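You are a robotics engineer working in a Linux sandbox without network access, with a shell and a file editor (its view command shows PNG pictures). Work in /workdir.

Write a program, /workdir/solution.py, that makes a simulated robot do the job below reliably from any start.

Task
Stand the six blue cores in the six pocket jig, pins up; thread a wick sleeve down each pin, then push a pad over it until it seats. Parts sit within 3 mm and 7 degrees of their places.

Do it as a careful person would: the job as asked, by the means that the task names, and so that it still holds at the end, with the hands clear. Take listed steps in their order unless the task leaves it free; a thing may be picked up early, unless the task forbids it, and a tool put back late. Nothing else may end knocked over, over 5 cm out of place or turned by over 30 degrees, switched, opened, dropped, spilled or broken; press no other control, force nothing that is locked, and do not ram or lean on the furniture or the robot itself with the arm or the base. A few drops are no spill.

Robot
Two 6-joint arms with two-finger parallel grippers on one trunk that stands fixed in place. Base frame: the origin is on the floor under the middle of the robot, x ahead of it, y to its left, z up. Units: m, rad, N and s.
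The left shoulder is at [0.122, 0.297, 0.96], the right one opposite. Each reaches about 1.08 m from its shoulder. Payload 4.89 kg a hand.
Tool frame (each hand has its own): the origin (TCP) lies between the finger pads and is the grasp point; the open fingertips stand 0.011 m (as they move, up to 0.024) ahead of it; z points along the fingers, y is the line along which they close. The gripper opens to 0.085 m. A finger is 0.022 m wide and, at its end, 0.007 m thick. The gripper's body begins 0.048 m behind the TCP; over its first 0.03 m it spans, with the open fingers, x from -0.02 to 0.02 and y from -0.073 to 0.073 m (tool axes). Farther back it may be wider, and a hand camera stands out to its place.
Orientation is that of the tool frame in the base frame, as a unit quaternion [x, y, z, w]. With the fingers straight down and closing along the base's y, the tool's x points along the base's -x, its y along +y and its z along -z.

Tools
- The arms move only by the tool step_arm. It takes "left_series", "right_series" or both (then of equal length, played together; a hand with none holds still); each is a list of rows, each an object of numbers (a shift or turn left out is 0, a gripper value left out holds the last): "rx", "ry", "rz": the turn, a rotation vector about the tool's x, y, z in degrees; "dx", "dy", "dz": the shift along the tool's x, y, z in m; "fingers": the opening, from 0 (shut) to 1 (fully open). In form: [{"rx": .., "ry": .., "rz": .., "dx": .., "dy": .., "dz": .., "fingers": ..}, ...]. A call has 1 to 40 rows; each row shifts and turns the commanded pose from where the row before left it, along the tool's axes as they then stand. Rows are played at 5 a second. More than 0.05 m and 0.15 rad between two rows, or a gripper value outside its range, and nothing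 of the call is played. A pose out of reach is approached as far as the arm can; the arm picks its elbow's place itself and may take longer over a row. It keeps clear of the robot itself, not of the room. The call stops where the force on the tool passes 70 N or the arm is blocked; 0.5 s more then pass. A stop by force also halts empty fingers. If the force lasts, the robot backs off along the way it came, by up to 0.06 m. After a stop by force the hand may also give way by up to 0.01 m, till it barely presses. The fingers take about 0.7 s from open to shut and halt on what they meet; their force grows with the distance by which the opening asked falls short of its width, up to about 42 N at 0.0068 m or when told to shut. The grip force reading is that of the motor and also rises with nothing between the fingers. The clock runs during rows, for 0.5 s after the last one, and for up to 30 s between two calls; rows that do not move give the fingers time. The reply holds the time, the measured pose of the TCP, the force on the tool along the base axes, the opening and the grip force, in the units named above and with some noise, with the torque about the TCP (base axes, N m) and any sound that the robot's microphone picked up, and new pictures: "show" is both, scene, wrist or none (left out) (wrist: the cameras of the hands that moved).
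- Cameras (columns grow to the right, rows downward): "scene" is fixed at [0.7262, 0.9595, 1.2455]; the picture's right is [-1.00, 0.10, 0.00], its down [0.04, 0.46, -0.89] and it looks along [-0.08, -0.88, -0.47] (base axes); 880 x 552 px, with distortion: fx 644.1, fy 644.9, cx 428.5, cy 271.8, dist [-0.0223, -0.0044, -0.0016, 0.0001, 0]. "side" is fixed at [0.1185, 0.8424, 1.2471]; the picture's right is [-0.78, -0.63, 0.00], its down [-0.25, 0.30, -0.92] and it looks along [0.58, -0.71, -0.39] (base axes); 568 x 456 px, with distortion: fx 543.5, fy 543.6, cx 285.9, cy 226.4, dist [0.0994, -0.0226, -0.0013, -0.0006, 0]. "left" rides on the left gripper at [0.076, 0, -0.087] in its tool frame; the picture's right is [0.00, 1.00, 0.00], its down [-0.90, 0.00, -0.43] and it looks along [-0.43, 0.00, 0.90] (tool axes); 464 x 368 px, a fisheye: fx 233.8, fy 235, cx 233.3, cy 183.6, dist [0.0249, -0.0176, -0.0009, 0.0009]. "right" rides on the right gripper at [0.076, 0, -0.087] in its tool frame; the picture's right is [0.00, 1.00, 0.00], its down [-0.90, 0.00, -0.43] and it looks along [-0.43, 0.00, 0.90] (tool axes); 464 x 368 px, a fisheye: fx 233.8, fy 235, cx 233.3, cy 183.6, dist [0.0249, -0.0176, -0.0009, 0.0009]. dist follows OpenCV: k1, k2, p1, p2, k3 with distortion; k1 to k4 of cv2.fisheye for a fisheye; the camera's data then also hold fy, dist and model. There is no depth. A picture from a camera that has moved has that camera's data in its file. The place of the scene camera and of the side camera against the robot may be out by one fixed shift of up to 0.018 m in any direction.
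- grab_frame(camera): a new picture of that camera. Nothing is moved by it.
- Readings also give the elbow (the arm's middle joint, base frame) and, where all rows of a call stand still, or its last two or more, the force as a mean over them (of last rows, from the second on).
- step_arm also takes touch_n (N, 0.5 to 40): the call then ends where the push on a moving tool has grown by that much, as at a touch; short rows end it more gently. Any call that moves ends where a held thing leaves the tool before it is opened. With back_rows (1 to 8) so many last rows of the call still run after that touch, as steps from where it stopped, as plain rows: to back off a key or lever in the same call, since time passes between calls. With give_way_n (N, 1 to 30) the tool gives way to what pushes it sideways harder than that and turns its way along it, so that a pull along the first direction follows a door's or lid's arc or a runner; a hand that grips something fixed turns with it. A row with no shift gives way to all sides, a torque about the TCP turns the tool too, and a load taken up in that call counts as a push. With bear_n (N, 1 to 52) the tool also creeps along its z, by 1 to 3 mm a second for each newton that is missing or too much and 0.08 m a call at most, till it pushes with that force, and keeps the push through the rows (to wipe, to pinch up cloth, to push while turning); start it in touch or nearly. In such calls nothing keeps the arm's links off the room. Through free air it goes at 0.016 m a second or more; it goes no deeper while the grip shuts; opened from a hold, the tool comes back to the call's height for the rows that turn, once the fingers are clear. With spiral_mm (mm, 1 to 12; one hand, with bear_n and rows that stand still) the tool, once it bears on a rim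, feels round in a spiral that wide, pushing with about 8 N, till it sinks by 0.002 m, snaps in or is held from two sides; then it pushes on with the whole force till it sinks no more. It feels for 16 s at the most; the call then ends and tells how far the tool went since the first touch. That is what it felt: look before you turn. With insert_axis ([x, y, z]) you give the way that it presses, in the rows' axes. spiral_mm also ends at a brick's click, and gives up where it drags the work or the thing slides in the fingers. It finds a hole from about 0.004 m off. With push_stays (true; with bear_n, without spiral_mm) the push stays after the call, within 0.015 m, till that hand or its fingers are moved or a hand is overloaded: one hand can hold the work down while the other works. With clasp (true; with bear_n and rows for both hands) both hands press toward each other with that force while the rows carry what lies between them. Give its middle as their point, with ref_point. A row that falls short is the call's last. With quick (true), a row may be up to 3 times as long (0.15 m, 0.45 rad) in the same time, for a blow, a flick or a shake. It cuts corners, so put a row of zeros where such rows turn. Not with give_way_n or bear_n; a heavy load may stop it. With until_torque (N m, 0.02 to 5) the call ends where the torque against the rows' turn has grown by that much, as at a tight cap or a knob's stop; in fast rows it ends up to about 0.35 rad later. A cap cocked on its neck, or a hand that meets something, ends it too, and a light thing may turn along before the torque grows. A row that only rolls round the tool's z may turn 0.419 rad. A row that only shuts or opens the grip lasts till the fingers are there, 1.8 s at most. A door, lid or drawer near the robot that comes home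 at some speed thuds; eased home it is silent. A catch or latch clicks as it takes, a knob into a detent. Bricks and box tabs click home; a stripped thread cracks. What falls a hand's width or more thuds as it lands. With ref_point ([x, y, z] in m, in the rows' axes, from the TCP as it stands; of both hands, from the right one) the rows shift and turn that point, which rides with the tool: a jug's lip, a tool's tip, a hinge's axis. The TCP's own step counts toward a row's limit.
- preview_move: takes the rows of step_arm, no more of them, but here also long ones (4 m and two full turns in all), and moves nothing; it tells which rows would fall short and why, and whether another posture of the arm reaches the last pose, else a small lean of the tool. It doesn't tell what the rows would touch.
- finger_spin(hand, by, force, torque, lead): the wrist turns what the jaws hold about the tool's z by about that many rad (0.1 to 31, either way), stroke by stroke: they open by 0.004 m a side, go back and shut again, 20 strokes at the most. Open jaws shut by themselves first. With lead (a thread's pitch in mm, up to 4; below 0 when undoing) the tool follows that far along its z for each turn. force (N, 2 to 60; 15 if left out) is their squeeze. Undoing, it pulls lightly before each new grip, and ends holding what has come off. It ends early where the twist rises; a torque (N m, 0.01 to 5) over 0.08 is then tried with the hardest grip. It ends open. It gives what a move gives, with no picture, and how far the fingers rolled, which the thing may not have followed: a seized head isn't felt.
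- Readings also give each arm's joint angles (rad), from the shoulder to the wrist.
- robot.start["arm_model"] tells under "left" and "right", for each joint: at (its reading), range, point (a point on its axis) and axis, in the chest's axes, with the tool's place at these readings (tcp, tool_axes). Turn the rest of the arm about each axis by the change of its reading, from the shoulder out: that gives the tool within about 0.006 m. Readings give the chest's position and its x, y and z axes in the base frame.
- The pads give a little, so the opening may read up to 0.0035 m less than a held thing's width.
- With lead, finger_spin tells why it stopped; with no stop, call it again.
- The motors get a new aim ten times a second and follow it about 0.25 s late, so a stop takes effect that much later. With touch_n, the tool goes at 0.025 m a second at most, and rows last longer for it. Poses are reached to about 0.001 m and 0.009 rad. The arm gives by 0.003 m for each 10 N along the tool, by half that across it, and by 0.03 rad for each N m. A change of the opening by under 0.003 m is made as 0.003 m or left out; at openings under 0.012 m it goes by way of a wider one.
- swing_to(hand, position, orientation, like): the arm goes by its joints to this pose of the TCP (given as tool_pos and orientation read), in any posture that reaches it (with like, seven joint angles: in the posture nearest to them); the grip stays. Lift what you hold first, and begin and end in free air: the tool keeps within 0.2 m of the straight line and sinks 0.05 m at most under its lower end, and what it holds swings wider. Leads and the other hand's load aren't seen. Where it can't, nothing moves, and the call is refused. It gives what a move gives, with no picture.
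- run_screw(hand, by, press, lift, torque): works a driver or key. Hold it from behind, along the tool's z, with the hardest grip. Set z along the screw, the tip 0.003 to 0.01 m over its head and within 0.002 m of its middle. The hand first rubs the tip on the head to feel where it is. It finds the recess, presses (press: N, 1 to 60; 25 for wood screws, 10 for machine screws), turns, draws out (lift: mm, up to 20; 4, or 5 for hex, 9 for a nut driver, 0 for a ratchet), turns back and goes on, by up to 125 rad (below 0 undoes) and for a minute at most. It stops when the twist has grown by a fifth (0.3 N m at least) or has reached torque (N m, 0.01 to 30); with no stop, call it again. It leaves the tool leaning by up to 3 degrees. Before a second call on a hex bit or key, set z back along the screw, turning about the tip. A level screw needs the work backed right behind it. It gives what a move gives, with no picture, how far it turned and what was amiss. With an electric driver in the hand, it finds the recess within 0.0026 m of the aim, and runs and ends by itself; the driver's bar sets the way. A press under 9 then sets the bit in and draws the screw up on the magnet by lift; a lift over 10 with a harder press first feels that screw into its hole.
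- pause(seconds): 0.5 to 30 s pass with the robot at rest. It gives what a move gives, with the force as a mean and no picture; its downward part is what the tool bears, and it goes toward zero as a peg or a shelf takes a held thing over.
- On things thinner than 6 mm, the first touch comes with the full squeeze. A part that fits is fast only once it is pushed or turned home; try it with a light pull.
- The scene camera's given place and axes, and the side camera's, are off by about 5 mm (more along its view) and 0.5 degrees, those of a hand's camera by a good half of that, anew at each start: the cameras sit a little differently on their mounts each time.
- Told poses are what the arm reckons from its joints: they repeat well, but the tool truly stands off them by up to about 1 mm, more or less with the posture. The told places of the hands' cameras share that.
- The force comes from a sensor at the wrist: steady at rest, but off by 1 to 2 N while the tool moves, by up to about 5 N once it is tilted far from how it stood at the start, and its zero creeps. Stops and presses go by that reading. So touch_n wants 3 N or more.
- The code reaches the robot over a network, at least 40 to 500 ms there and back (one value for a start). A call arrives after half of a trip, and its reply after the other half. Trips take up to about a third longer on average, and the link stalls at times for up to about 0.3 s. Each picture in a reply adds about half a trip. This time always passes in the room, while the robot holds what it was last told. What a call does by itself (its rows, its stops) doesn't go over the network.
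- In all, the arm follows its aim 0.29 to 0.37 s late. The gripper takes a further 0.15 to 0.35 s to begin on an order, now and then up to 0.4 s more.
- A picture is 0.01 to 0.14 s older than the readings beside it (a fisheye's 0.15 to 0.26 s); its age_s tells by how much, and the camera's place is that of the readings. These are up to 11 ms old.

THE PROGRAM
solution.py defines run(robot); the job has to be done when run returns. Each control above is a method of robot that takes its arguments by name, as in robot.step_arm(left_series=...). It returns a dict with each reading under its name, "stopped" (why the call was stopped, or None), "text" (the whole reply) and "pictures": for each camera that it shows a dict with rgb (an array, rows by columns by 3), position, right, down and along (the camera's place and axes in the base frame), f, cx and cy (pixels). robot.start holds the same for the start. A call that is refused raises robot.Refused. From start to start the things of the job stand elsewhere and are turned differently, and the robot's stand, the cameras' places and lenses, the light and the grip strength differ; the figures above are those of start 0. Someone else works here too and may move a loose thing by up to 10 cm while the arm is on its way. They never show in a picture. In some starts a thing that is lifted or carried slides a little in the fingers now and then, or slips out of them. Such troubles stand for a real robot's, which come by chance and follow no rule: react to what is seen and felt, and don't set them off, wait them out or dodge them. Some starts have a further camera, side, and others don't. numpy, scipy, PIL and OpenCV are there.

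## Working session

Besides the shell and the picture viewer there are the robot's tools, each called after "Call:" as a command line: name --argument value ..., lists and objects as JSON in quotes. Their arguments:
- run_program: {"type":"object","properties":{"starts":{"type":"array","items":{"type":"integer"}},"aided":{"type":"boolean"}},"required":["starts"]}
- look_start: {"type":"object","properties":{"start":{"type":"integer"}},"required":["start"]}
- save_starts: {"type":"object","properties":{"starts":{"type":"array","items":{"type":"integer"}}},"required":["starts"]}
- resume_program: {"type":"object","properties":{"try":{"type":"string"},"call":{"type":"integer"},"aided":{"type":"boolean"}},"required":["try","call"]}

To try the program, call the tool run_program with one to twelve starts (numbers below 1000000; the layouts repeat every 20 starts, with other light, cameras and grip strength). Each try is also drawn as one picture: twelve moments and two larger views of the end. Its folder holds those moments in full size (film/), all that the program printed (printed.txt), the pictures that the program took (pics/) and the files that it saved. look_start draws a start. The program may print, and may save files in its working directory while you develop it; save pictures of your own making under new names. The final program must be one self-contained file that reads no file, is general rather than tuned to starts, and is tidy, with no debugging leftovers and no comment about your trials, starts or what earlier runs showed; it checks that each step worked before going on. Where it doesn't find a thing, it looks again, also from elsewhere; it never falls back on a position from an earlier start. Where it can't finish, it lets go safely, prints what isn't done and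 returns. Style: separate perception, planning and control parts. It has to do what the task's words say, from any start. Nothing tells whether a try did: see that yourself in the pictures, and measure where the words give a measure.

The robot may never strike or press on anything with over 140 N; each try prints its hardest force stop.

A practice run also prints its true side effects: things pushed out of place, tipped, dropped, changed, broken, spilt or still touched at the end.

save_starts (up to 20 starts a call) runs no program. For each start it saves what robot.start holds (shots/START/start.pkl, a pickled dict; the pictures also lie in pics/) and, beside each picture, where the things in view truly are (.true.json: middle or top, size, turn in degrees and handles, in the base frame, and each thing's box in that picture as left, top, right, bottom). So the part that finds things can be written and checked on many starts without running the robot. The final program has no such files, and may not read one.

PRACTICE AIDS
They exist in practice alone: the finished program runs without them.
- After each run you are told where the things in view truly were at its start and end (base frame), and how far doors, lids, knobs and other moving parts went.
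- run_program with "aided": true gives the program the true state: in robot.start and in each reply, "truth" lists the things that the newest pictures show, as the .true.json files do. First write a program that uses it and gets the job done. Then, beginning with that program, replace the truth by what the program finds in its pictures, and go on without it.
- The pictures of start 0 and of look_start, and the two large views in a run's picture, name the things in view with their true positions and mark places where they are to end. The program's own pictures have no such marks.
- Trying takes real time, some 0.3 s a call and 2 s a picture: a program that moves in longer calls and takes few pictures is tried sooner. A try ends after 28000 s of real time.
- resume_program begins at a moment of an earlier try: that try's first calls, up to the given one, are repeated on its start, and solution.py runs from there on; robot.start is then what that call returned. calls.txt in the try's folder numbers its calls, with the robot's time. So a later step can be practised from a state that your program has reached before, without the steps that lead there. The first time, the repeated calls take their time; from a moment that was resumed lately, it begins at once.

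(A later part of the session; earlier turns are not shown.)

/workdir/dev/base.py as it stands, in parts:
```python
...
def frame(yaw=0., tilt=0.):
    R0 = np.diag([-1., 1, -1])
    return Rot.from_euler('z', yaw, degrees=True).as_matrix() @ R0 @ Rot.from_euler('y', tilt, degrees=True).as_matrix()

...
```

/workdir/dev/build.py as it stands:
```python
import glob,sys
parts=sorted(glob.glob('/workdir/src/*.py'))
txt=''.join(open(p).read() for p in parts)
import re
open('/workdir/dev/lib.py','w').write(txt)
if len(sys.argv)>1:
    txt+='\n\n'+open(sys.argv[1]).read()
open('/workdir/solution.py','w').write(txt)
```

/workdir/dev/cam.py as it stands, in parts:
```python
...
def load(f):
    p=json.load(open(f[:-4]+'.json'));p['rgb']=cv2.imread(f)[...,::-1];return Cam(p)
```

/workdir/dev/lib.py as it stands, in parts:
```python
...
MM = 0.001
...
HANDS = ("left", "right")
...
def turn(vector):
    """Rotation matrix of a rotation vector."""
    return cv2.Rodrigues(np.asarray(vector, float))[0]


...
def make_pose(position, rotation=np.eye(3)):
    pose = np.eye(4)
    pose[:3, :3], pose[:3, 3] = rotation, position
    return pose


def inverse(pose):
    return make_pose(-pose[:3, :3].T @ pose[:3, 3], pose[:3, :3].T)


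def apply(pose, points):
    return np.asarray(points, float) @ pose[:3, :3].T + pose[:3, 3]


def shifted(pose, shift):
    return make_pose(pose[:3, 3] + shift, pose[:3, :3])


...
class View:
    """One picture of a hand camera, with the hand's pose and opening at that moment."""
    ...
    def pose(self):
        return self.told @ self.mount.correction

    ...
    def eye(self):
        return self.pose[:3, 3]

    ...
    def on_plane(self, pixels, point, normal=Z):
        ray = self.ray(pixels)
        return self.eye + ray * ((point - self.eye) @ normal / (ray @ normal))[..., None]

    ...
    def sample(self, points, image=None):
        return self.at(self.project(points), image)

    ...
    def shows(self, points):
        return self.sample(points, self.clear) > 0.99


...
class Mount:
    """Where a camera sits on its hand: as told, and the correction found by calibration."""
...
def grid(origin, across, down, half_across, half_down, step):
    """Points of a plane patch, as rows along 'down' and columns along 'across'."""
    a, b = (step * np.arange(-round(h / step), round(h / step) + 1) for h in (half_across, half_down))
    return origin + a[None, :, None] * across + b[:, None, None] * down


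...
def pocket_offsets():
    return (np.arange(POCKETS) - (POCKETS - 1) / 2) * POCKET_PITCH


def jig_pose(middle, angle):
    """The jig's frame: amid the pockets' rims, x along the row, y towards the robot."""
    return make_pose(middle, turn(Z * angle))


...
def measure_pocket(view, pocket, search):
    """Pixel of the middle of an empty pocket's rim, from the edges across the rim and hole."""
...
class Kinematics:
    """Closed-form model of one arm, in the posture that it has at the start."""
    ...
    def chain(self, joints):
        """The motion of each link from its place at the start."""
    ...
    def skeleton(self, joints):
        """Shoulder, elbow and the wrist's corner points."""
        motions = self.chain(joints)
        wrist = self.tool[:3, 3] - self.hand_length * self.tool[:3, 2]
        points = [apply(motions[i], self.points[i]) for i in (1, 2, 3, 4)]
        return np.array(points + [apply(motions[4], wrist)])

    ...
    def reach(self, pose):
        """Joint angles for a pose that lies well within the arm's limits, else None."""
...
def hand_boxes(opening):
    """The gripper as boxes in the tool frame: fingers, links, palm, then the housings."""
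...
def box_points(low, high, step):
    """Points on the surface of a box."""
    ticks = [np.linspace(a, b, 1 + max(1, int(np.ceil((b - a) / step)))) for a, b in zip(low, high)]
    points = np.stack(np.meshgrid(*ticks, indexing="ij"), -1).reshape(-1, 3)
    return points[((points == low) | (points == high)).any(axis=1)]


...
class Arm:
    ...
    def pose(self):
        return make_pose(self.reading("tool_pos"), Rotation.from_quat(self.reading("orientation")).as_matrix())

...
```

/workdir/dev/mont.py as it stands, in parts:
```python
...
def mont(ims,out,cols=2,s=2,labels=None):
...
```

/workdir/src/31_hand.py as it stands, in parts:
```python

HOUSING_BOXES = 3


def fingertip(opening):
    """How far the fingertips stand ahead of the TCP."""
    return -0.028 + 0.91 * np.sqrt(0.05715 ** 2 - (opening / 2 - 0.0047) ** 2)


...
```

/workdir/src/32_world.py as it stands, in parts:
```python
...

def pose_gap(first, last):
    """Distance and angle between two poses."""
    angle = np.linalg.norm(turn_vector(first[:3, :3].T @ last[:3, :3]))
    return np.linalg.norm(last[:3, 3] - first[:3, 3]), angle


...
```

```bash
cd /workdir; grep -h -E "calibrate|no pose|reply" runs/00[89]_start*/trace.txt | cut -c1-200; cat dev/mont.py; ls runs/008_start0 runs/008_start0/pics
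```

```text
22.1 calibrate 20 [1.25 1.12 8.48] [ 0.02 -0.12 -0.48] [840.62 159.64 787.4 ] 90.47 rms px 0.5 shift 0.33
39.5 no pose cal
39.5 calibrate 17 [-0.7  -1.67 -6.04] [-0.17 -0.06  0.11] [841.13 159.34 785.59] 89.81 rms px 0.1 shift 0.25
21.1 calibrate 20 [-2.13 -1.19  1.84] [-0.13  0.16  0.2 ] [791.35  59.66 786.25] 90.31 rms px 0.57 shift 0.3
42.4 calibrate 20 [-0.86 -1.33  3.95] [-0.3   0.14  0.16] [792.17  59.16 784.93] 89.82 rms px 0.26 shift 0.88
20.2 calibrate 22 [ 1.64 -0.72 -1.64] [-0.44 -0.14  0.01] [791.    59.78 784.98] 89.86 rms px 0.69 shift 0.62
41.0 calibrate 20 [-0.15 -2.08  0.42] [-0.04  0.01 -0.04] [791.12  59.84 784.59] 89.84 rms px 0.63 shift 0.42
23.8 calibrate 22 [2.56 1.41 2.4 ] [-0.13  0.26  0.29] [740.92  59.5  786.13] 90.12 rms px 0.66 shift 0.27
47.6 calibrate 20 [ 1.59  0.79 -0.65] [-0.22 -0.18  0.04] [740.71  60.37 785.52] 89.61 rms px 0.62 shift 0.45
22.1 calibrate 21 [ 2.99 -0.86  2.24] [-0.38  0.09 -0.14] [790.95 160.59 786.24] 90.17 rms px 0.61 shift 0.47
43.8 calibrate 21 [-0.7   2.14 -1.52] [-0.17 -0.12  0.22] [791.51 160.03 784.45] 89.94 rms px 0.42 shift 1.22
20.1 calibrate 22 [ 4.86 -1.19 -1.65] [-0.53 -0.14  0.06] [791.94  60.28 785.52] 89.78 rms px 0.59 shift 1.08
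41.2 calibrate 20 [ 0.87  1.98 -1.45] [-0.04  0.41 -0.29] [790.81  60.48 784.72] 90.42 rms px 0.77 shift 0.64
20.9 calibrate 22 [ 2.48 -0.98  1.62] [-0.56 -0.07 -0.13] [791.42  60.03 786.15] 90.28 rms px 0.74 shift 0.24
41.7 calibrate 20 [1.36 0.41 5.36] [-0.53 -0.08 -0.06] [791.87  60.2  784.51] 89.8 rms px 0.73 shift 0.44
20.8 calibrate 22 [ 4.11 -3.25 -5.34] [-0.27 -0.02 -0.13] [840.58  59.23 785.36] 90.16 rms px 0.33 shift 1.0
41.8 calibrate 20 [0.69 1.59 5.97] [-0.33 -0.18 -0.13] [840.77  59.49 784.58] 90.01 rms px 0.16 shift 1.11
21.0 calibrate 22 [2.08 0.49 3.91] [-0.41  0.03 -0.24] [691.53  60.55 784.71] 90.37 rms px 0.56 shift 0.29
42.2 calibrate 21 [2.28 2.87 0.35] [-0.2   0.09  0.17] [692.38  59.54 785.03] 89.82 rms px 0.7 shift 0.34
22.4 calibrate 20 [-0.57 -4.19  2.69] [ 0.11 -0.19 -0.19] [890.78 110.33 785.94] 90.17 rms px 0.4 shift 0.4
39.1 no pose cal
39.1 calibrate 16 [ 1.32 -0.55 -1.59] [ 0.05 -0.01  0.35] [890.25 108.7  784.04] 89.66 rms px 0.13 shift 0.26
20.7 calibrate 20 [ 0.59 -3.34  1.7 ] [-0.11 -0.14  0.06] [690.89  60.72 785.19] 89.8 rms px 0.79 shift 0.32
41.1 calibrate 20 [ 4.1  -2.74 -4.48] [-0.36 -0.01  0.42] [690.61  60.62 785.32] 89.48 rms px 0.74 shift 0.48
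23.0 calibrate 21 [-0.64 -1.88 -1.74] [-0.31 -0.47 -0.14] [740.83 110.77 786.13] 90.0 rms px 0.74 shift 0.26
46.5 calibrate 20 [-0.02 -1.39 -0.57] [-0.24 -0.16 -0.5 ] [741.88 110.7  786.15] 89.54 rms px 0.42 shift 0.96
22.7 calibrate 21 [ 2.3  -0.29  4.19] [-0.15  0.07 -0.01] [841.01  60.89 785.67] 90.02 rms px 0.49 shift 0.76
46.1 calibrate 20 [-0.31 -0.2  -0.23] [-0.22  0.02 -0.07] [841.84  60.4  784.  ] 89.63 rms px 0.5 shift 0.95
23.7 calibrate 22 [-0.98  1.07 -4.54] [-0.07  0.17 -0.13] [741.2  160.64 785.87] 90.46 rms px 0.7 shift 0.6
46.4 calibrate 19 [-2.32 -6.98  3.46] [-0.57 -0.04  0.13] [741.06 160.53 784.18] 89.9 rms px 0.26 shift 0.68
20.7 calibrate 22 [ 0.52 -1.19  0.88] [-0.3  -0.01 -0.13] [788.52 159.07 786.19] 90.52 rms px 0.62 shift 0.45
41.4 calibrate 20 [2.79 0.2  9.42] [-0.41  0.33  0.14] [789.92 159.7  784.65] 89.92 rms px 0.4 shift 0.37
20.9 calibrate 21 [ 1.91 -1.8   2.07] [-0.25 -0.32  0.07] [842.3  159.45 785.32] 89.4 rms px 0.57 shift 0.79
38.3 no pose cal
38.3 calibrate 17 [3.02 1.4  6.97] [-0.24 -0.06 -0.04] [841.07 160.27 786.1 ] 90.1 rms px 0.26 shift 0.14
22.2 calibrate 22 [-0.7   0.63  1.59] [-0.12  0.09 -0.18] [690.91  60.82 786.26] 90.06 rms px 0.5 shift 0.14
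43.3 calibrate 20 [0.79 1.56 0.52] [ 0.04 -0.19  0.19] [691.34  60.24 785.92] 89.78 rms px 0.39 shift 0.26
23.1 calibrate 22 [ 0.22 -3.82 -0.93] [-0.46 -0.11 -0.15] [840.13 109.98 785.18] 89.8 rms px 0.47 shift 0.82
44.2 calibrate 21 [5.34 2.16 1.54] [-0.36 -0.11 -0.08] [840.11 110.7  785.96] 89.89 rms px 0.19 shift 0.1
19.7 calibrate 20 [ 0.3  -0.38  7.95] [-0.01 -0.01  0.26] [790.48  59.93 787.42] 90.08 rms px 0.74 shift 0.6
40.9 calibrate 19 [1.03 0.92 9.79] [0.15 0.1  0.41] [790.75  60.11 786.44] 89.24 rms px 0.87 shift 0.49
import sys,cv2,numpy as np
def mont(ims,out,cols=2,s=2,labels=None):
    ims=[cv2.resize(i,None,fx=s,fy=s,interpolation=cv2.INTER_CUBIC) if s!=1 else i.copy() for i in ims]
    h=max(i.shape[0] for i in ims);w=max(i.shape[1] for i in ims)
    rows=(len(ims)+cols-1)//cols
    M=np.zeros((rows*h,cols*w,3),np.uint8)
    for k,i in enumerate(ims):
        M[k//cols*h:k//cols*h+i.shape[0],k%cols*w:k%cols*w+i.shape[1]]=i
        if labels: cv2.putText(M,str(labels[k]),(k%cols*w+3,k//cols*h+14),0,0.45,(0,255,255),1)
    cv2.imwrite(out,M)
if __name__=='__main__':
    mont([cv2.imread(f) for f in sys.argv[4:]],sys.argv[1],int(sys.argv[2]),float(sys.argv[3]),[f.split('/')[-1] for f in sys.argv[4:]])
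runs/008_start0:
calls.txt
film
film.png
log.pkl
pics
printed.txt
solution.py
trace.txt

runs/008_start0/pics:
000_left.json
000_left.png
000_right.json
000_right.png
000_scene.json
000_scene.png
000_side.json
000_side.png
001_right.json
001_right.png
002_left.json
002_left.png
004_left.json
004_left.png
005_left.json
005_left.png
007_left.json
007_left.png
008_left.json
008_left.png
010_left.json
010_left.png
011_left.json
011_left.png
013_right.json
013_right.png
014_right.json
014_right.png
016_right.json
016_right.png
017_right.json
017_right.png
019_right.json
019_right.png
```

```bash
cd /workdir; cat dev/t_cal.py; cat runs/008_start4/trace.txt; python3 - <<'E'
import pickle
d=pickle.load(open('/workdir/runs/008_start4/log.pkl','rb'))
for v in d['views']: print(v[0],v[1],v[2],v[3].keys(),v[3].get('age_s'))
E
```

```text
import pickle,time,sys
sys.path.insert(0,'dev')
from lib import *
L=pickle.load(open('runs/005_start0/log.pkl','rb'))
s=pickle.load(open('shots/0/start.pkl','rb'))
for h in HANDS:
    m=Mount(make_pose([0.076,0,-0.087],np.array([[0,1,0],[-0.9023,0,-0.431],[-0.431,0,0.9023]]).T))
    V=[View(l[2]['pictures'][h],m,0.085) for l in L if l[0]=='cal' and l[1]==h]
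    t=time.time();J=find_jig(V[8]);print(J[:3,3]*1000,J[:3,0],time.time()-t)
    t=time.time();J,n=calibrate(V,J);print(n,time.time()-t)
    for i,v in enumerate(V):
        o=[]
        for off in pocket_offsets():
            P=J@make_pose(off*X);p=measure_pocket(v,P,0.003)
            o.append('     -     ' if p is None else '%5.2f %5.2f'%tuple(apply(inverse(P),v.on_plane(p,P[:3,3]))[:2]*1000))
        print(i,' | '.join(o))
    for sub in ([0,2,3,6,10],[8,1,3,7,11]):
        m.correction=np.eye(4);calibrate([V[i] for i in sub],J)
0.0 first [ 0.55 -0.33  1.05] 5
2.1 first [0.66 0.22 1.02] 6
4.5 jig [0.79 0.06 0.79] [0. 1. 0.]
4.5 tray [0.8  0.34 0.93] 5
8.0 cal [0.81 0.06 0.86] 7
10.6 cal [0.79 0.07 0.87] 9
13.6 cal [0.76 0.06 0.86] 10
16.8 cal [0.79 0.05 0.87] 11
20.1 calibrate 22 [ 4.86 -1.19 -1.65] [-0.53 -0.14  0.06] [791.94  60.28 785.52] 89.78 rms px 0.59 shift 1.08
20.1 [(0, 0), (0, 1), (0, 2), (0, 3), (0, 4), (0, 5), (1, 1), (1, 2), (1, 3), (1, 4), (1, 5), (2, 0), (2, 1), (2, 2), (2, 3), (2, 4), (2, 5), (3, 0), (3, 1), (3, 2), (3, 3), (3, 4)]
20.1 park [0.52 0.5  1.08] 14
24.7 pads [ 0.71 -0.27  0.96] 5
26.8 cal [ 0.81 -0.    0.86] 15
31.0 cal [0.79 0.01 0.87] 9
34.0 cal [ 0.76 -0.    0.86] 11
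37.4 cal [ 0.79 -0.01  0.87] 13
41.2 calibrate 20 [ 0.87  1.98 -1.45] [-0.04  0.41 -0.29] [790.81  60.48 784.72] 90.42 rms px 0.77 shift 0.64
41.2 [(0, 0), (0, 1), (0, 2), (0, 3), (0, 4), (0, 5), (1, 0), (1, 1), (1, 2), (1, 3), (2, 0), (2, 1), (2, 2), (2, 3), (2, 4), (2, 5), (3, 0), (3, 1), (3, 2), (3, 3)]
41.2 park [ 0.52 -0.4   1.08] 13
2.1 right first dict_keys(['position', 'right', 'down', 'along', 'f', 'cx', 'cy', 'fy', 'dist', 'model', 'age_s', 'rgb']) 0.181
4.5 left first dict_keys(['position', 'right', 'down', 'along', 'f', 'cx', 'cy', 'fy', 'dist', 'model', 'age_s', 'rgb']) 0.208
8.0 left tray dict_keys(['position', 'right', 'down', 'along', 'f', 'cx', 'cy', 'fy', 'dist', 'model', 'age_s', 'rgb']) 0.184
10.6 left cal dict_keys(['position', 'right', 'down', 'along', 'f', 'cx', 'cy', 'fy', 'dist', 'model', 'age_s', 'rgb']) 0.181
13.6 left cal dict_keys(['position', 'right', 'down', 'along', 'f', 'cx', 'cy', 'fy', 'dist', 'model', 'age_s', 'rgb']) 0.189
16.8 left cal dict_keys(['position', 'right', 'down', 'along', 'f', 'cx', 'cy', 'fy', 'dist', 'model', 'age_s', 'rgb']) 0.177
20.1 left cal dict_keys(['position', 'right', 'down', 'along', 'f', 'cx', 'cy', 'fy', 'dist', 'model', 'age_s', 'rgb']) 0.186
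24.7 left park dict_keys(['position', 'right', 'down', 'along', 'f', 'cx', 'cy', 'fy', 'dist', 'model', 'age_s', 'rgb']) 0.208
26.8 right pads dict_keys(['position', 'right', 'down', 'along', 'f', 'cx', 'cy', 'fy', 'dist', 'model', 'age_s', 'rgb']) 0.201
31.0 right cal dict_keys(['position', 'right', 'down', 'along', 'f', 'cx', 'cy', 'fy', 'dist', 'model', 'age_s', 'rgb']) 0.179
34.0 right cal dict_keys(['position', 'right', 'down', 'along', 'f', 'cx', 'cy', 'fy', 'dist', 'model', 'age_s', 'rgb']) 0.21
37.4 right cal dict_keys(['position', 'right', 'down', 'along', 'f', 'cx', 'cy', 'fy', 'dist', 'model', 'age_s', 'rgb']) 0.209
41.2 right cal dict_keys(['position', 'right', 'down', 'along', 'f', 'cx', 'cy', 'fy', 'dist', 'model', 'age_s', 'rgb']) 0.196
45.5 right park dict_keys(['position', 'right', 'down', 'along', 'f', 'cx', 'cy', 'fy', 'dist', 'model', 'age_s', 'rgb']) 0.181
```

```bash
cd /workdir && cat > dev/data.py <<'E'
import pickle,sys,glob,json
sys.path.insert(0,'/workdir/dev')
from lib import *
def survey_dir(n):
    return sorted(glob.glob('/workdir/runs/00[789]_start%d'%n))[-1]
def load(path,cal=True):
    d=pickle.load(open(path+'/log.pkl','rb'))
    M={}
    for h,(nom,cor,J) in d['cal'].items():
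        M[h]=Mount(nom,cor if cal else np.eye(4),cal)
    V=[]
    for t,h,tag,pic,op,truth in d['views']:
        v=View(pic,M[h],op);v.tag=tag;v.hand=h;v.time=t;v.truth=truth;V.append(v)
    return V,M,{h:c[2] for h,c in d['cal'].items()}
def truth0(n):
    out={}
    for f in glob.glob('/workdir/shots/%d/**/*.true.json'%n,recursive=True):
        t=json.load(open(f))
        for o in (t if isinstance(t,list) else t['things']):
            out[(o['name'],tuple(o.get('centre',o.get('top'))))]=o
    return list(out.values())
def bgr(v): return np.clip(v.rgb[...,::-1],0,255).astype(np.uint8).copy()
E
python3 - <<'E'
import sys;sys.path.insert(0,'/workdir/dev')
from data import *
for n in (4,19):
  V,M,J=load(survey_dir(n))
  for h in HANDS:
    for v in V:
        if v.tag=='cal' and v.hand==h:
            o=[]
            for off in pocket_offsets():
                P=J[h]@make_pose(off*X);p=measure_pocket(v,P,0.003)
                o.append('     -     ' if p is None else '%5.2f %5.2f'%tuple(apply(inverse(P),v.on_plane(p,P[:3,3]))[:2]*1000))
            print(n,h[0],' | '.join(o))
print(V[0].truth[0])
E
ls shots/0 shots/0/pics; head -c 600 shots/0/pics/*scene.true.json
```

```text
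4 l -0.54  0.49 | -0.29  2.55 | -0.38  0.05 | -0.17  2.70 | -0.32  0.54 | -0.40  0.52
4 l      -      |  0.43 -0.70 |  0.51 -0.34 |  0.44  0.04 |  0.67 -0.70 |  0.78  0.86
4 l  0.21  0.04 | -0.01  0.14 |  0.07  0.30 | -0.02  0.42 |  0.11  0.36 |  0.09  0.35
4 l  0.11 -0.70 |  0.06 -0.01 |  0.08 -0.37 | -0.17 -0.56 | -0.18 -0.70 |      -     
4 r  0.07 -0.45 |  0.00 -0.45 |  0.49  2.45 |  0.44  0.90 |  0.83 -0.70 |  1.02  0.35
4 r -0.04  0.05 | -0.22 -0.10 | -0.41  0.07 | -0.36 -0.45 | -0.62  0.79 |      -     
4 r -0.11  0.09 |  0.00  0.17 |  0.05  0.23 |  0.27 -0.16 |  0.01 -0.15 |  0.12 -0.50
4 r -0.07 -0.52 | -0.20  0.96 | -0.29  0.95 | -0.45 -1.70 |      -      |      -     
19 l -0.21 -0.64 |  0.06  1.13 |  0.50  0.78 |  0.65  0.78 |  0.52  0.16 |  0.71 -0.54
19 l      -      |  0.09 -0.95 |  0.35 -0.86 |  0.18 -0.50 |  0.15 -0.77 | -0.23  0.15
19 l  0.31  0.23 |  0.02  0.08 |  0.03  0.32 | -0.32  0.51 |  0.05  0.35 | -0.37  0.60
19 l -0.63 -0.15 | -0.65 -0.57 | -0.63  0.09 | -0.59  0.70 | -0.36 -1.95 |      -     
19 r -0.19 -2.20 | -0.38  0.45 |  0.03  1.20 | -0.00 -1.20 |  0.05 -0.49 | -0.25  0.38
19 r -0.49 -2.20 | -0.20 -1.70 | -0.44 -1.38 | -0.59 -0.55 | -0.98 -0.14 |      -     
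19 r -0.16 -0.96 | -0.17 -0.76 |  0.23 -0.60 |  0.46 -0.54 |  0.63 -0.01 |      -     
19 r  0.14 -1.44 |  0.18  0.56 |  0.44  0.95 |  0.34 -1.45 |      -      |      -     
{'name': 'blue core', 'centre': [0.7, 0.405, 0.773], 'size': [0.032, 0.018, 0.08], 'yaw': 95.0, 'tilt': 86, 'foot_top_z': [0.761, 0.785]}
shots/0:
pics
start.pkl

shots/0/pics:
000_left.json
000_left.png
000_left.true.json
000_right.json
000_right.png
000_right.true.json
000_scene.json
000_scene.png
000_scene.true.json
000_side.json
000_side.png
000_side.true.json
{"time_s": 0.0, "things": [{"name": "blue core", "centre": [0.725, 0.467, 0.773], "size": [0.032, 0.018, 0.08], "yaw": 110.0, "tilt": 86, "foot_top_z": [0.761, 0.785], "box": [336, 437, 419, 471]}, {"name": "long wick sleeve", "centre": [0.71, 0.253, 0.776], "size": [0.006, 0.006, 0.022], "yaw": -83.0, "tilt": 0, "foot_top_z": [0.765, 0.787], "box": [380, 329, 385, 341]}, {"name": "blue core", "centre": [0.741, 0.413, 0.773], "size": [0.032, 0.018, 0.08], "yaw": 106.0, "tilt": 86, "foot_top_z": [0.761, 0.785], "box": [322, 405, 401, 435]}, {"name": "long wick sleeve", "centre": [0.714, 0.219, 
```

```bash
cd /workdir && python3 - <<'E'
import sys;sys.path.insert(0,'/workdir/dev')
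from data import *
from mont import mont
ims=[]
for n,h,k in ((4,'left',0),(19,'right',0),(19,'right',1),(6,'right',0)):
    V,M,J=load(survey_dir(n))
    v=[v for v in V if v.tag=='cal' and v.hand==h][k]
    P=J[h]
    g=grid(P[:3,3],P[:3,0],P[:3,1],0.15,0.03,0.00025)
    ims.append(np.clip(v.sample(g)[...,::-1],0,255).astype(np.uint8))
mont(ims,'pics/a.png',1,1)
E
```

```text
(no output)
```

View /workdir/pics/a.png

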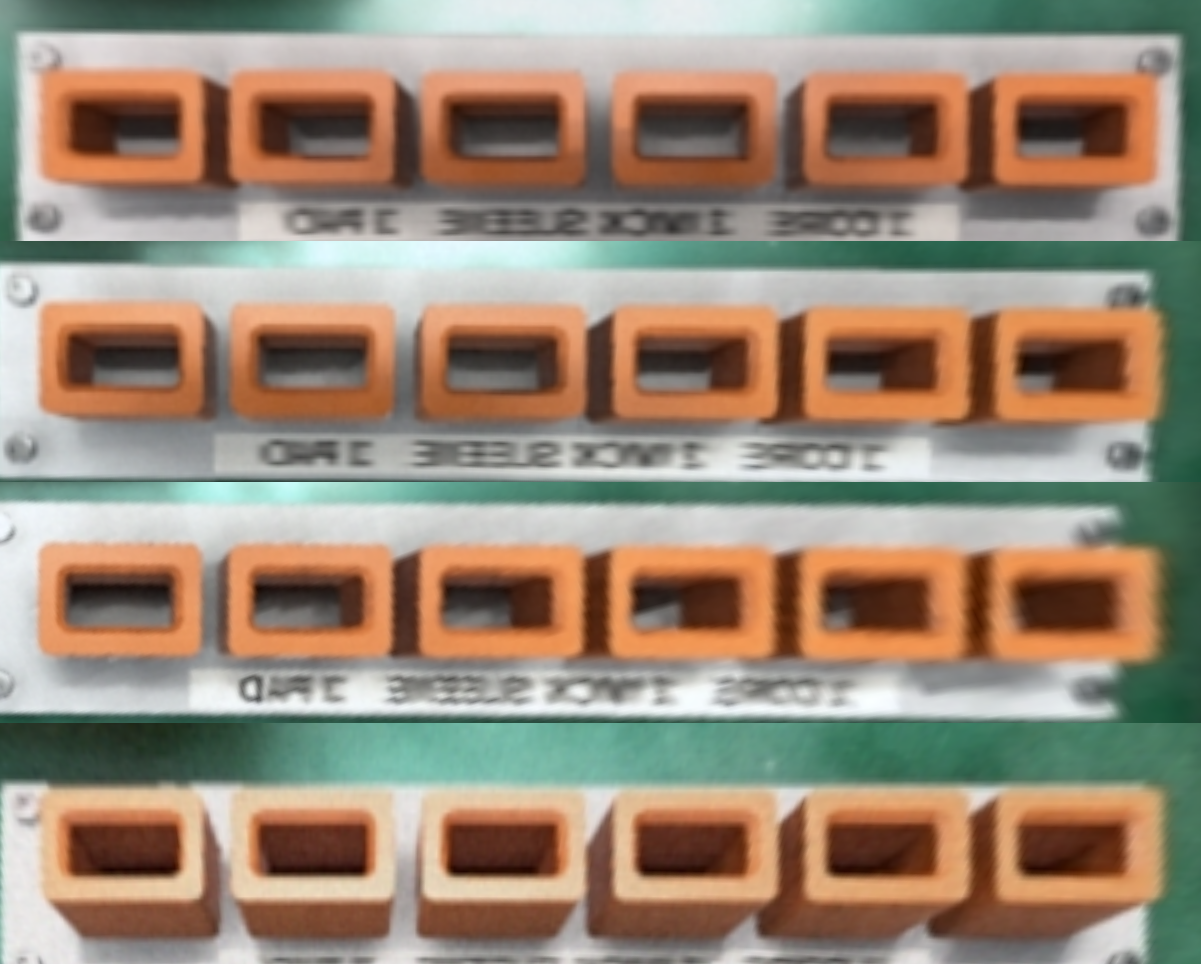

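```bash
cd /workdir && python3 - <<'E'
import sys;sys.path.insert(0,'/workdir/dev')
from data import *
from mont import mont
import warnings;warnings.simplefilter('ignore')
S=[]
for n in range(20):
    V,M,J=load(survey_dir(n))
    j=J['left'][:3,3].copy();j[2]=0.76
    g=grid(j+[0.05,0,0],-Y,-X,0.72,0.40,0.0015)
    for v in V:
        if v.tag in('first','tray','pads','park'):
            im=v.sample(g).astype(np.float16);ok=v.shows(g)&((v.eye-g)[...,2]/np.linalg.norm(v.eye-g,axis=-1)>0.5)
            im[~ok]=np.nan;S.append(im)
S=np.array(S)
out=np.zeros(S.shape[1:],np.uint8)
for r in range(0,S.shape[1],40):
    out[r:r+40]=np.nan_to_num(np.nanmedian(S[:,r:r+40].astype(np.float32),0))[...,::-1]
out=out.copy()
for k in np.arange(-0.7,0.71,0.1):
    c=int(round((0.72-k)/0.0015));cv2.line(out,(c,0),(c,out.shape[0]),(0,255,255),1);cv2.putText(out,'%.1f'%k,(c+2,12),0,0.4,(0,255,255))
for k in np.arange(-0.3,0.41,0.1):
    r=int(round((0.45-k)/0.0015));cv2.line(out,(0,r),(out.shape[1],r),(0,255,255),1);cv2.putText(out,'%.1f'%k,(2,r-2),0,0.4,(0,255,255))
cv2.imwrite('pics/a.png',out)
E
```

```text
(no output)
```

View /workdir/pics/a.png

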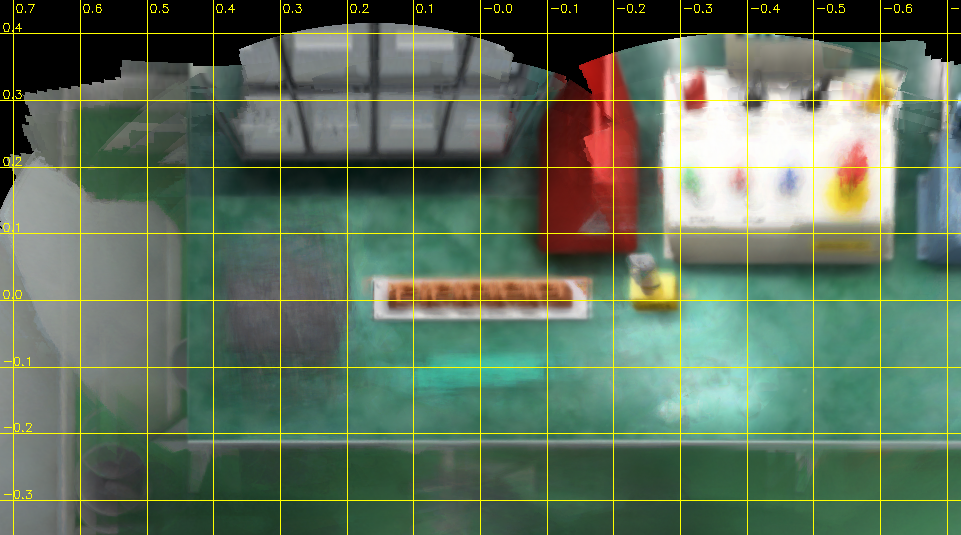

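View /workdir/start0/pics/000_scene.png

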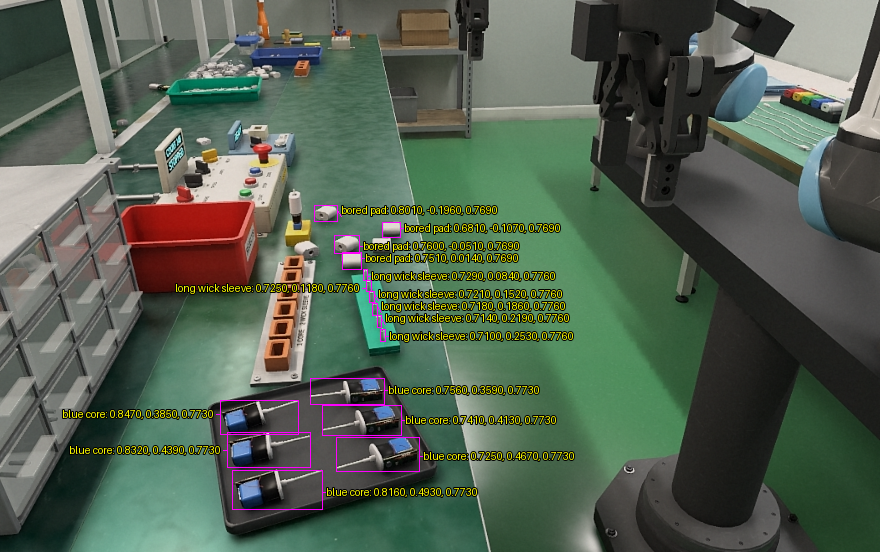

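```bash
cd /workdir && cat > src/05_parts.py <<'E'

# --------------------------------------------------------------------------------------
# Parts and fixtures. A part's frame has its origin at the foot, x along its width and
# z along its pin or bore. The jig's frame lies amid the pockets' rims, with x along the
# row and y towards the robot.
# --------------------------------------------------------------------------------------

BENCH_GUESS = 0.76
WORKSPACE = ((0.40, -0.55), (1.15, 0.68))
POCKETS, POCKET_PITCH, POCKET_HEIGHT = 6, 48 * MM, 26 * MM
POCKET_BLOCK = np.array([41.5, 28.0]) * MM
POCKET_MOUTH = np.array([32.0, 18.0]) * MM
POCKET_HOLE = np.array([28.0, 14.0]) * MM
POCKET_CHAMFER, POCKET_DEPTH = 2.5 * MM, 21 * MM

# What stands on the bench, as ranges along the jig's x and y, and the height over the bench.
BENCH_TOP = ((-1.5, 0.44), (-1.0, 0.21), 0.0)
FURNITURE = {
    "jig plate": ((-0.166, 0.166), (-0.031, 0.031), 0.006),
    "drawer cabinet": ((-0.05, 0.37), (-0.50, -0.20), 0.22),
    "reject bin": ((-0.242, -0.078), (-0.28, -0.063), 0.09),
    "control box": ((-0.63, -0.268), (-0.30, -0.048), 0.078),
    "emergency stop": ((-0.57, -0.50), (-0.13, -0.06), 0.105),
    "knobs and display": ((-0.63, -0.268), (-0.30, -0.15), 0.17),
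    "sample stand": ((-0.297, -0.231), (-0.026, 0.016), 0.028),
    "sample": ((-0.282, -0.246), (-0.016, 0.006), 0.094),
    "next station": ((-1.5, -0.65), (-0.30, -0.04), 0.13),
}


@dataclass(frozen=True)
class Kind:
    """A kind of part: its solids as (width, thickness, from, to) along its axis, in mm."""
    name: str
    solids: tuple
    grip_width: float

    @property
    def length(self):
        return self.solids[-1][3] * MM

    def corners(self):
        return [(np.array([-w / 2, -t / 2, low]) * MM, np.array([w / 2, t / 2, high]) * MM)
                for w, t, low, high in self.solids]


CORE = Kind("core", ((26, 12.5, 0, 37), (32, 18, 37, 40), (2.4, 2.4, 40, 80)), 26 * MM)
SLEEVE = Kind("sleeve", ((6, 6, 0, 22),), 6 * MM)
PAD = Kind("pad", ((32, 18, 0, 30),), 32 * MM)
FLANGE_TOP = 40 * MM


@dataclass(eq=False)
class Part:
    kind: Kind
    pose: np.ndarray

    @property
    def middle(self):
        return apply(self.pose, Z * self.kind.length / 2)

    @property
    def upright(self):
        return abs(self.pose[2, 2]) > 0.7
E
python3 - <<'E'
s=open('/workdir/src/32_world.py').read()
i=s.index('def pose_gap')
new='''
class Obstacles:
    """A set of boxes, each given as a frame with its low and high corner in that frame."""

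    def __init__(self, boxes):
        self.axes = np.array([frame[:3, :3] for frame, _, _ in boxes])
        self.middles = np.array([apply(frame, np.add(low, high) / 2) for frame, low, high in boxes])
        self.halves = np.array([np.subtract(high, low) / 2 for _, low, high in boxes])

    def distances(self, points, which=slice(None)):
        """Signed distances, one row a box and one column a point."""
        beyond = np.abs((points - self.middles[which, None]) @ self.axes[which]) - self.halves[which, None]
        return np.linalg.norm(np.maximum(beyond, 0), axis=-1) + np.minimum(beyond.max(axis=-1), 0)


class Body:
    """One arm with its gripper at an opening, and the part that it carries."""

    STEPS = [0.003, 0.004, 0.007, 0.009, 0.012] * 2 + [0.012, 0.016, 0.008, 0.008]
    MARGINS = [0.0, 0.0, 0.002, 0.003, 0.004] * 2 + [0.002, 0.007, 0.005, 0.005]
    LINK_RADII = np.array([0.06] * 6 + [0.066] * 3 + [0.055] * 2)

    def __init__(self, kinematics, opening, load=None):
        self.kinematics = kinematics
        self.clouds = [box_points(*box, step) for box, step in zip(hand_boxes(opening), self.STEPS)]
        if load is not None:
            self.clouds += [apply(load.pose, box_points(*box, 0.005)) for box in load.kind.corners()]
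        self.margins = np.pad(self.MARGINS, (0, len(self.clouds) - len(self.MARGINS)))
        self.middles = np.array([cloud.mean(axis=0) for cloud in self.clouds])
        self.radii = np.array([np.linalg.norm(cloud - cloud.mean(axis=0), axis=1).max() for cloud in self.clouds])

    def clearance(self, pose, obstacles, enough=0.03):
        """The least room left at this pose, up to 'enough'; -1 where the pose is out of reach."""
        joints = self.kinematics.reach(pose)
        if joints is None:
            return -1.0
        _, elbow, *wrist = self.kinematics.skeleton(joints)
        links = np.vstack([np.linspace(elbow, wrist[0], 7)[:-1], wrist, np.add(wrist[:-1], wrist[1:]) / 2])
        room = min(enough, (obstacles.distances(links) - self.LINK_RADII).min())
        bounds = obstacles.distances(apply(pose, self.middles)) - self.radii - self.margins
        for index in np.argsort(bounds.min(axis=0)):
            near = np.flatnonzero(bounds[:, index] < room)
            if len(near) == 0:
                break
            room = min(room, obstacles.distances(apply(pose, self.clouds[index]), near).min() - self.margins[index])
        return room

    def passes(self, poses, obstacles, room):
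        return all(self.clearance(pose, obstacles, room) >= room for pose in poses)


'''
open('/workdir/src/32_world.py','w').write(new+s[i:])
E
cat > dev/layouts.py <<'E'
import sys;sys.path.insert(0,'/workdir/dev')
from data import *
out={}
for n in range(20):
    T=truth0(n)
    V,M,J=load(survey_dir(n))
    for v in V: T+=v.truth or []
    D={}
    for o in T:
        if 'centre' in o: D[(o['name'],tuple(o['centre']))]=o
    out[n]=list(D.values())
    from collections import Counter
    c=Counter(o['name'] for o in out[n])
    print(n,[c[k] for k in('blue core','long wick sleeve','bored pad','sample stand','wick holder','shallow core tray')],end='; ')
pickle.dump(out,open('/workdir/dev/layouts.pkl','wb'))
print(set(o['name'] for n in out for o in out[n]))
print([o for o in out[14] if o['name'] in('bored pad','wick holder','shallow core tray','sample stand')][4:])
E
python3 dev/build.py; python3 dev/layouts.py
```

```text
0 [6, 6, 4, 0, 0, 0]; 1 [6, 6, 6, 1, 1, 0]; 2 [6, 6, 4, 0, 0, 0]; 3 [6, 6, 4, 0, 0, 0]; 4 [6, 6, 4, 0, 0, 0]; 5 [6, 6, 4, 0, 0, 0]; 6 [6, 6, 6, 0, 1, 1]; 7 [6, 6, 4, 0, 0, 0]; 8 [6, 6, 6, 1, 0, 1]; 9 [6, 6, 4, 0, 0, 0]; 10 [6, 6, 6, 1, 1, 0]; 11 [6, 6, 4, 0, 0, 0]; 12 [6, 6, 4, 0, 0, 0]; 13 [6, 6, 4, 0, 0, 0]; 14 [6, 6, 6, 1, 1, 1]; 15 [6, 6, 4, 0, 0, 0]; 16 [6, 6, 5, 0, 0, 0]; 17 [6, 6, 6, 1, 1, 1]; 18 [6, 6, 6, 1, 1, 1]; 19 [6, 6, 4, 0, 0, 0]; {'reject bin', 'blue core', 'belt start key', 'sample stand', 'shallow core tray', 'wick holder', 'bored pad', 'counter zero key', 'emergency stop', 'belt stop key', 'long wick sleeve'}
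[{'name': 'bored pad', 'centre': [0.64, 0.007, 0.769], 'size': [0.032, 0.018, 0.03], 'yaw': -82.0, 'tilt': 90, 'foot_top_z': [0.76, 0.779]}, {'name': 'bored pad', 'centre': [0.697, 0.096, 0.771], 'size': [0.032, 0.018, 0.03], 'yaw': 174.0, 'tilt': 90, 'foot_top_z': [0.758, 0.785]}, {'name': 'sample stand', 'centre': [0.745, -0.104, 0.806], 'size': [0.064, 0.04, 0.092], 'yaw': -90.0, 'tilt': 0, 'foot_top_z': [0.76, 0.852], 'box': [20, 227, 56, 263]}, {'name': 'shallow core tray', 'centre': [0.689, 0.481, 0.767], 'size': [0.185, 0.205, 0.014], 'yaw': -87.0, 'tilt': 0, 'foot_top_z': [0.76, 0.774], 'box': [208, 184, 306, 269]}, {'name': 'wick holder', 'centre': [0.606, 0.243, 0.766], 'size': [0.204, 0.04, 0.012], 'yaw': -113.0, 'tilt': 0, 'foot_top_z': [0.76, 0.772], 'box': [91, 166, 189, 222]}]
```

```bash
cd /workdir && cat > src/34_plan.py <<'E'

class World:
    """What is known of the bench: the jig, the loose things and what stands in the pockets."""

    def __init__(self, jig):
        self.jig = jig
        self.loose, self.holders = [], {}
        self.stacks = [[] for _ in range(POCKETS)]

    @property
    def bench(self):
        return self.jig[2, 3] - POCKET_HEIGHT

    def pocket(self, index):
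        return self.jig @ make_pose(pocket_offsets()[index] * X)

    def obstacles(self, without=()):
        floor = shifted(self.jig, -POCKET_HEIGHT * Z)
        boxes = [(floor, (xs[0], ys[0], -0.1), (xs[1], ys[1], height))
                 for xs, ys, height in (BENCH_TOP, *FURNITURE.values())]
        boxes += [(self.pocket(index), (*-POCKET_BLOCK / 2, -POCKET_HEIGHT), (*POCKET_BLOCK / 2, 0))
                  for index in range(POCKETS)]
        boxes += [box for holder in self.holders.values() for box in holder]
        for part in itertools.chain(self.loose, *self.stacks):
            if part not in without:
                boxes += [(part.pose, *box) for box in part.kind.corners()]
        return Obstacles(boxes)


def slanted_grip(kind, lean, camera_high, corner):
    """The tool in the frame of a part whose +y side is up: it comes from there and from the top end.

    'lean' is its angle to the part's axis; 'corner' is the place of the fingertips' lowest corner.
    """
    along = -np.cos(lean) * Z - np.sin(lean) * Y
    across = np.sin(lean) * Z - np.cos(lean) * Y
    x_axis = across if camera_high else -across
    position = corner - FINGER_WIDTH / 2 * across - fingertip(kind.grip_width) * along
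    return make_pose(position, np.column_stack([x_axis, np.cross(along, x_axis), along]))


def lying_grips(part):
    """Ways to take a lying part so that it can be stood up: the part's pose and the tool's in it."""
    pose = part.pose if part.pose[2, 1] > 0 else part.pose @ make_pose(0, turn(Z * np.pi))
    ends = [pose] if part.kind is CORE else [pose, pose @ make_pose(Z * part.kind.length, turn(Y * np.pi))]
    for pose, degrees, camera_high in itertools.product(ends, (45, 50, 40, 55, 35, 60), (False, True)):
        lean = np.radians(degrees)
        if part.kind is CORE:
            corner = np.array([0, -3.5, 36 - 11.2 / np.tan(lean)]) * MM
        elif part.kind is PAD:
            corner = np.array([0, -6.5, 19]) * MM
        else:
            corner = np.array([0, -2.0, 18]) * MM
        yield pose, slanted_grip(part.kind, lean, camera_high, corner), degrees, camera_high
E
python3 - <<'E'
s=open('/workdir/src/31_hand.py').read()
s=s.replace("HOUSING_BOXES = 3\n","HOUSING_BOXES = 3\nFINGER_WIDTH = 0.022\n")
open('/workdir/src/31_hand.py','w').write(s)
E
cat > dev/aid.py <<'E'
import pickle,numpy as np
def true_things(start):
    Ls=pickle.load(open('/workdir/dev/layouts.pkl','rb'))
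    c=[o for o in start['truth'] if o['name']=='blue core'][0]
    for n,T in Ls.items():
        if any(o['centre']==c['centre'] for o in T): return n,T
def true_pose(o,L):
    a=np.radians(o['yaw']);t=np.radians(o['tilt'])
    x=np.array([np.cos(a),np.sin(a),0]);z=np.array([np.sin(a)*np.sin(t),-np.cos(a)*np.sin(t),np.cos(t)])
    P=np.eye(4);P[:3,:3]=np.column_stack([x,np.cross(z,x),z]);P[:3,3]=np.array(o['centre'])-z*L/2
    return P
E
cat > dev/t_plan.py <<'E'
import sys,time;sys.path.insert(0,'/workdir/dev')
from data import *
from aid import *
Ls=pickle.load(open('dev/layouts.pkl','rb'))
K={'blue core':CORE,'long wick sleeve':SLEEVE,'bored pad':PAD}
def world_of(n):
    V,M,J=load(survey_dir(n));j=np.round(J['left'][:3,3]/0.01)*0.01;j[2]=0.786
    W=World(jig_pose(j,np.pi/2))
    W.loose=[Part(K[o['name']],true_pose(o,K[o['name']].length)) for o in Ls[n] if o['name'] in K]
    C=sorted([p for p in W.loose if p.kind is CORE],key=lambda p:p.pose[0,2])
    mid=np.mean([p.middle for p in C],0);a=np.arctan2(*(np.mean([p.middle for p in C[:3]],0)-mid)[1::-1])
    F=make_pose([*mid[:2],0.76],turn(Z*a))
    W.holders['tray']=[(F,(-.1025,-.0925,0),(.1025,.0925,.004))]+[(F,lo,hi) for lo,hi in(((-.1025,-.0925,0),(-.0985,.0925,.014)),((.0985,-.0925,0),(.1025,.0925,.014)),((-.1025,-.0925,0),(.1025,-.0885,.014)),((-.1025,.0885,0),(.1025,.0925,.014)))]
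    S=[p for p in W.loose if p.kind is SLEEVE];mid=np.mean([p.middle for p in S],0)
    W.holders['rack']=[(make_pose([*mid[:2],0.76],S[0].pose[:3,:3]),(-.102,-.02,0),(.102,.02,.012))]
    return W
if __name__=='__main__':
  for n in range(20):
    W=world_of(n);st=pickle.load(open('shots/%d/start.pkl'%n,'rb'));kin={h:Kinematics(st,h) for h in HANDS}
    line=[]
    for kind in(CORE,PAD):
      if kind is PAD:
        W.loose=[p for p in W.loose if p.kind is PAD]
        for i in range(6): W.stacks[i]=[Part(CORE,W.pocket(i)@make_pose(-Z*POCKET_DEPTH))]
      for p in [p for p in W.loose if p.kind is kind]:
        O=W.obstacles([p]);ok=set();gr=set()
        for h in HANDS:
            B=Body(kin[h],kind.grip_width+0.010);B2=Body(kin[h],kind.grip_width+0.004)
            for pose,g,deg,high in lying_grips(p):
                if B.clearance(pose@g,O,0.001)<0.001 or B.clearance(shifted(pose@g,Z*0.04),O,0.001)<0.001: continue
                gr.add(h[0])
                for i in range(6):
                    for yaw in(0,np.pi):
                        T=W.pocket(i)@make_pose(Z*(-0.006 if kind is CORE else 0.019),turn(Z*yaw))@g
                        if B2.clearance(T,W.obstacles([p]+W.stacks[i]) ,0.0005)>=0.0005 and B2.clearance(shifted(T,Z*0.05),O,0.001)>0: ok.add((h[0],i))
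        line.append(kind.name[0]+':'+''.join(sorted(gr))+'/'+''.join(str(i) for i in sorted(set(i for _,i in ok))))
    print(n,' '.join(line),flush=True)
E
python3 dev/build.py; time python3 dev/t_plan.py
```

```text
0 c:l/012345 c:l/012345 c:l/012345 c:l/0123 c:l/0123 c:l/012345 p:lr/012345 p:lr/012345 p:lr/012345 p:r/01234
1 c:l/012345 c:l/012345 c:l/012345 c:l/012345 c:l/012345 c:l/012345 p:lr/012345 p:/ p:lr/012345 p:/ p:lr/012345 p:lr/012345
2 c:l/012345 c:l/012345 c:l/012345 c:l/012345 c:l/012345 c:lr/012345 p:lr/012345 p:lr/012345 p:lr/012345 p:lr/012345
3 c:l/012345 c:l/012345 c:l/012345 c:l/012345 c:l/012345 c:l/0123 p:lr/012345 p:lr/012345 p:/ p:l/012345
4 c:l/012345 c:l/012345 c:l/012345 c:l/012345 c:l/012345 c:l/012345 p:lr/012345 p:lr/012345 p:lr/012345 p:lr/012345
5 c:l/012345 c:l/012345 c:l/012345 c:l/012345 c:l/012345 c:l/012345 p:lr/012345 p:lr/012345 p:r/012345 p:lr/012345
6 c:/ c:/ c:/ c:l/012345 c:l/012345 c:l/01234 p:lr/012345 p:lr/012345 p:r/012345 p:lr/012345 p:lr/012345 p:r/012345
7 c:l/012345 c:l/012345 c:l/012345 c:l/012345 c:l/012345 c:l/012345 p:lr/012345 p:lr/012345 p:r/012345 p:lr/012345
8 c:l/012345 c:l/012345 c:l/012345 c:l/012345 c:l/012345 c:l/012345 p:lr/012345 p:lr/012345 p:lr/012345 p:/ p:lr/012345 p:lr/012345
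9 c:l/012345 c:l/0125 c:l/0125 c:l/0123 c:l/012345 c:l/0123 p:lr/012345 p:lr/012345 p:lr/012345 p:l/012345
10 c:l/012345 c:l/012345 c:l/12345 c:l/012345 c:l/012345 c:l/012345 p:lr/012345 p:/ p:lr/012345 p:lr/012345 p:/ p:lr/012345
11 c:l/012345 c:l/012345 c:l/012345 c:l/012345 c:l/012345 c:l/012345 p:lr/012345 p:lr/012345 p:lr/012345 p:lr/012345
12 c:l/012345 c:l/012345 c:l/012345 c:l/012345 c:l/012345 c:lr/012345 p:lr/012345 p:lr/012345 p:lr/012345 p:/
13 c:l/012345 c:l/012345 c:l/012345 c:l/012345 c:l/012345 c:l/012345 p:l/012345 p:lr/012345 p:lr/012345 p:lr/012345
14 c:l/012345 c:l/012345 c:l/012345 c:l/012345 c:l/012345 c:l/012345 p:/ p:r/012345 p:lr/012345 p:lr/012345 p:lr/012345 p:/
15 c:l/012345 c:l/012345 c:l/012345 c:l/012345 c:l/012345 c:l/0123 p:lr/012345 p:lr/012345 p:lr/012345 p:lr/012345
16 c:l/012345 c:l/012345 c:l/012345 c:l/0123 c:l/0123 c:l/012345 p:lr/012345 p:lr/012345 p:lr/012345 p:lr/012345 p:/
17 c:l/012345 c:l/012345 c:l/012345 c:l/012345 c:l/012345 c:lr/012345 p:lr/012345 p:lr/012345 p:lr/012345 p:/ p:lr/012345 p:lr/012345
18 c:l/012345 c:l/012345 c:l/012345 c:l/012345 c:l/012345 c:l/012345 p:/ p:lr/012345 p:lr/012345 p:lr/012345 p:lr/012345 p:r/012345
19 c:l/012345 c:l/012345 c:l/012345 c:l/012345 c:l/012345 c:l/012345 p:lr/012345 p:lr/012345 p:lr/012345 p:/
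real	0m34.612s
user	0m34.527s
sys	0m0.232s
```

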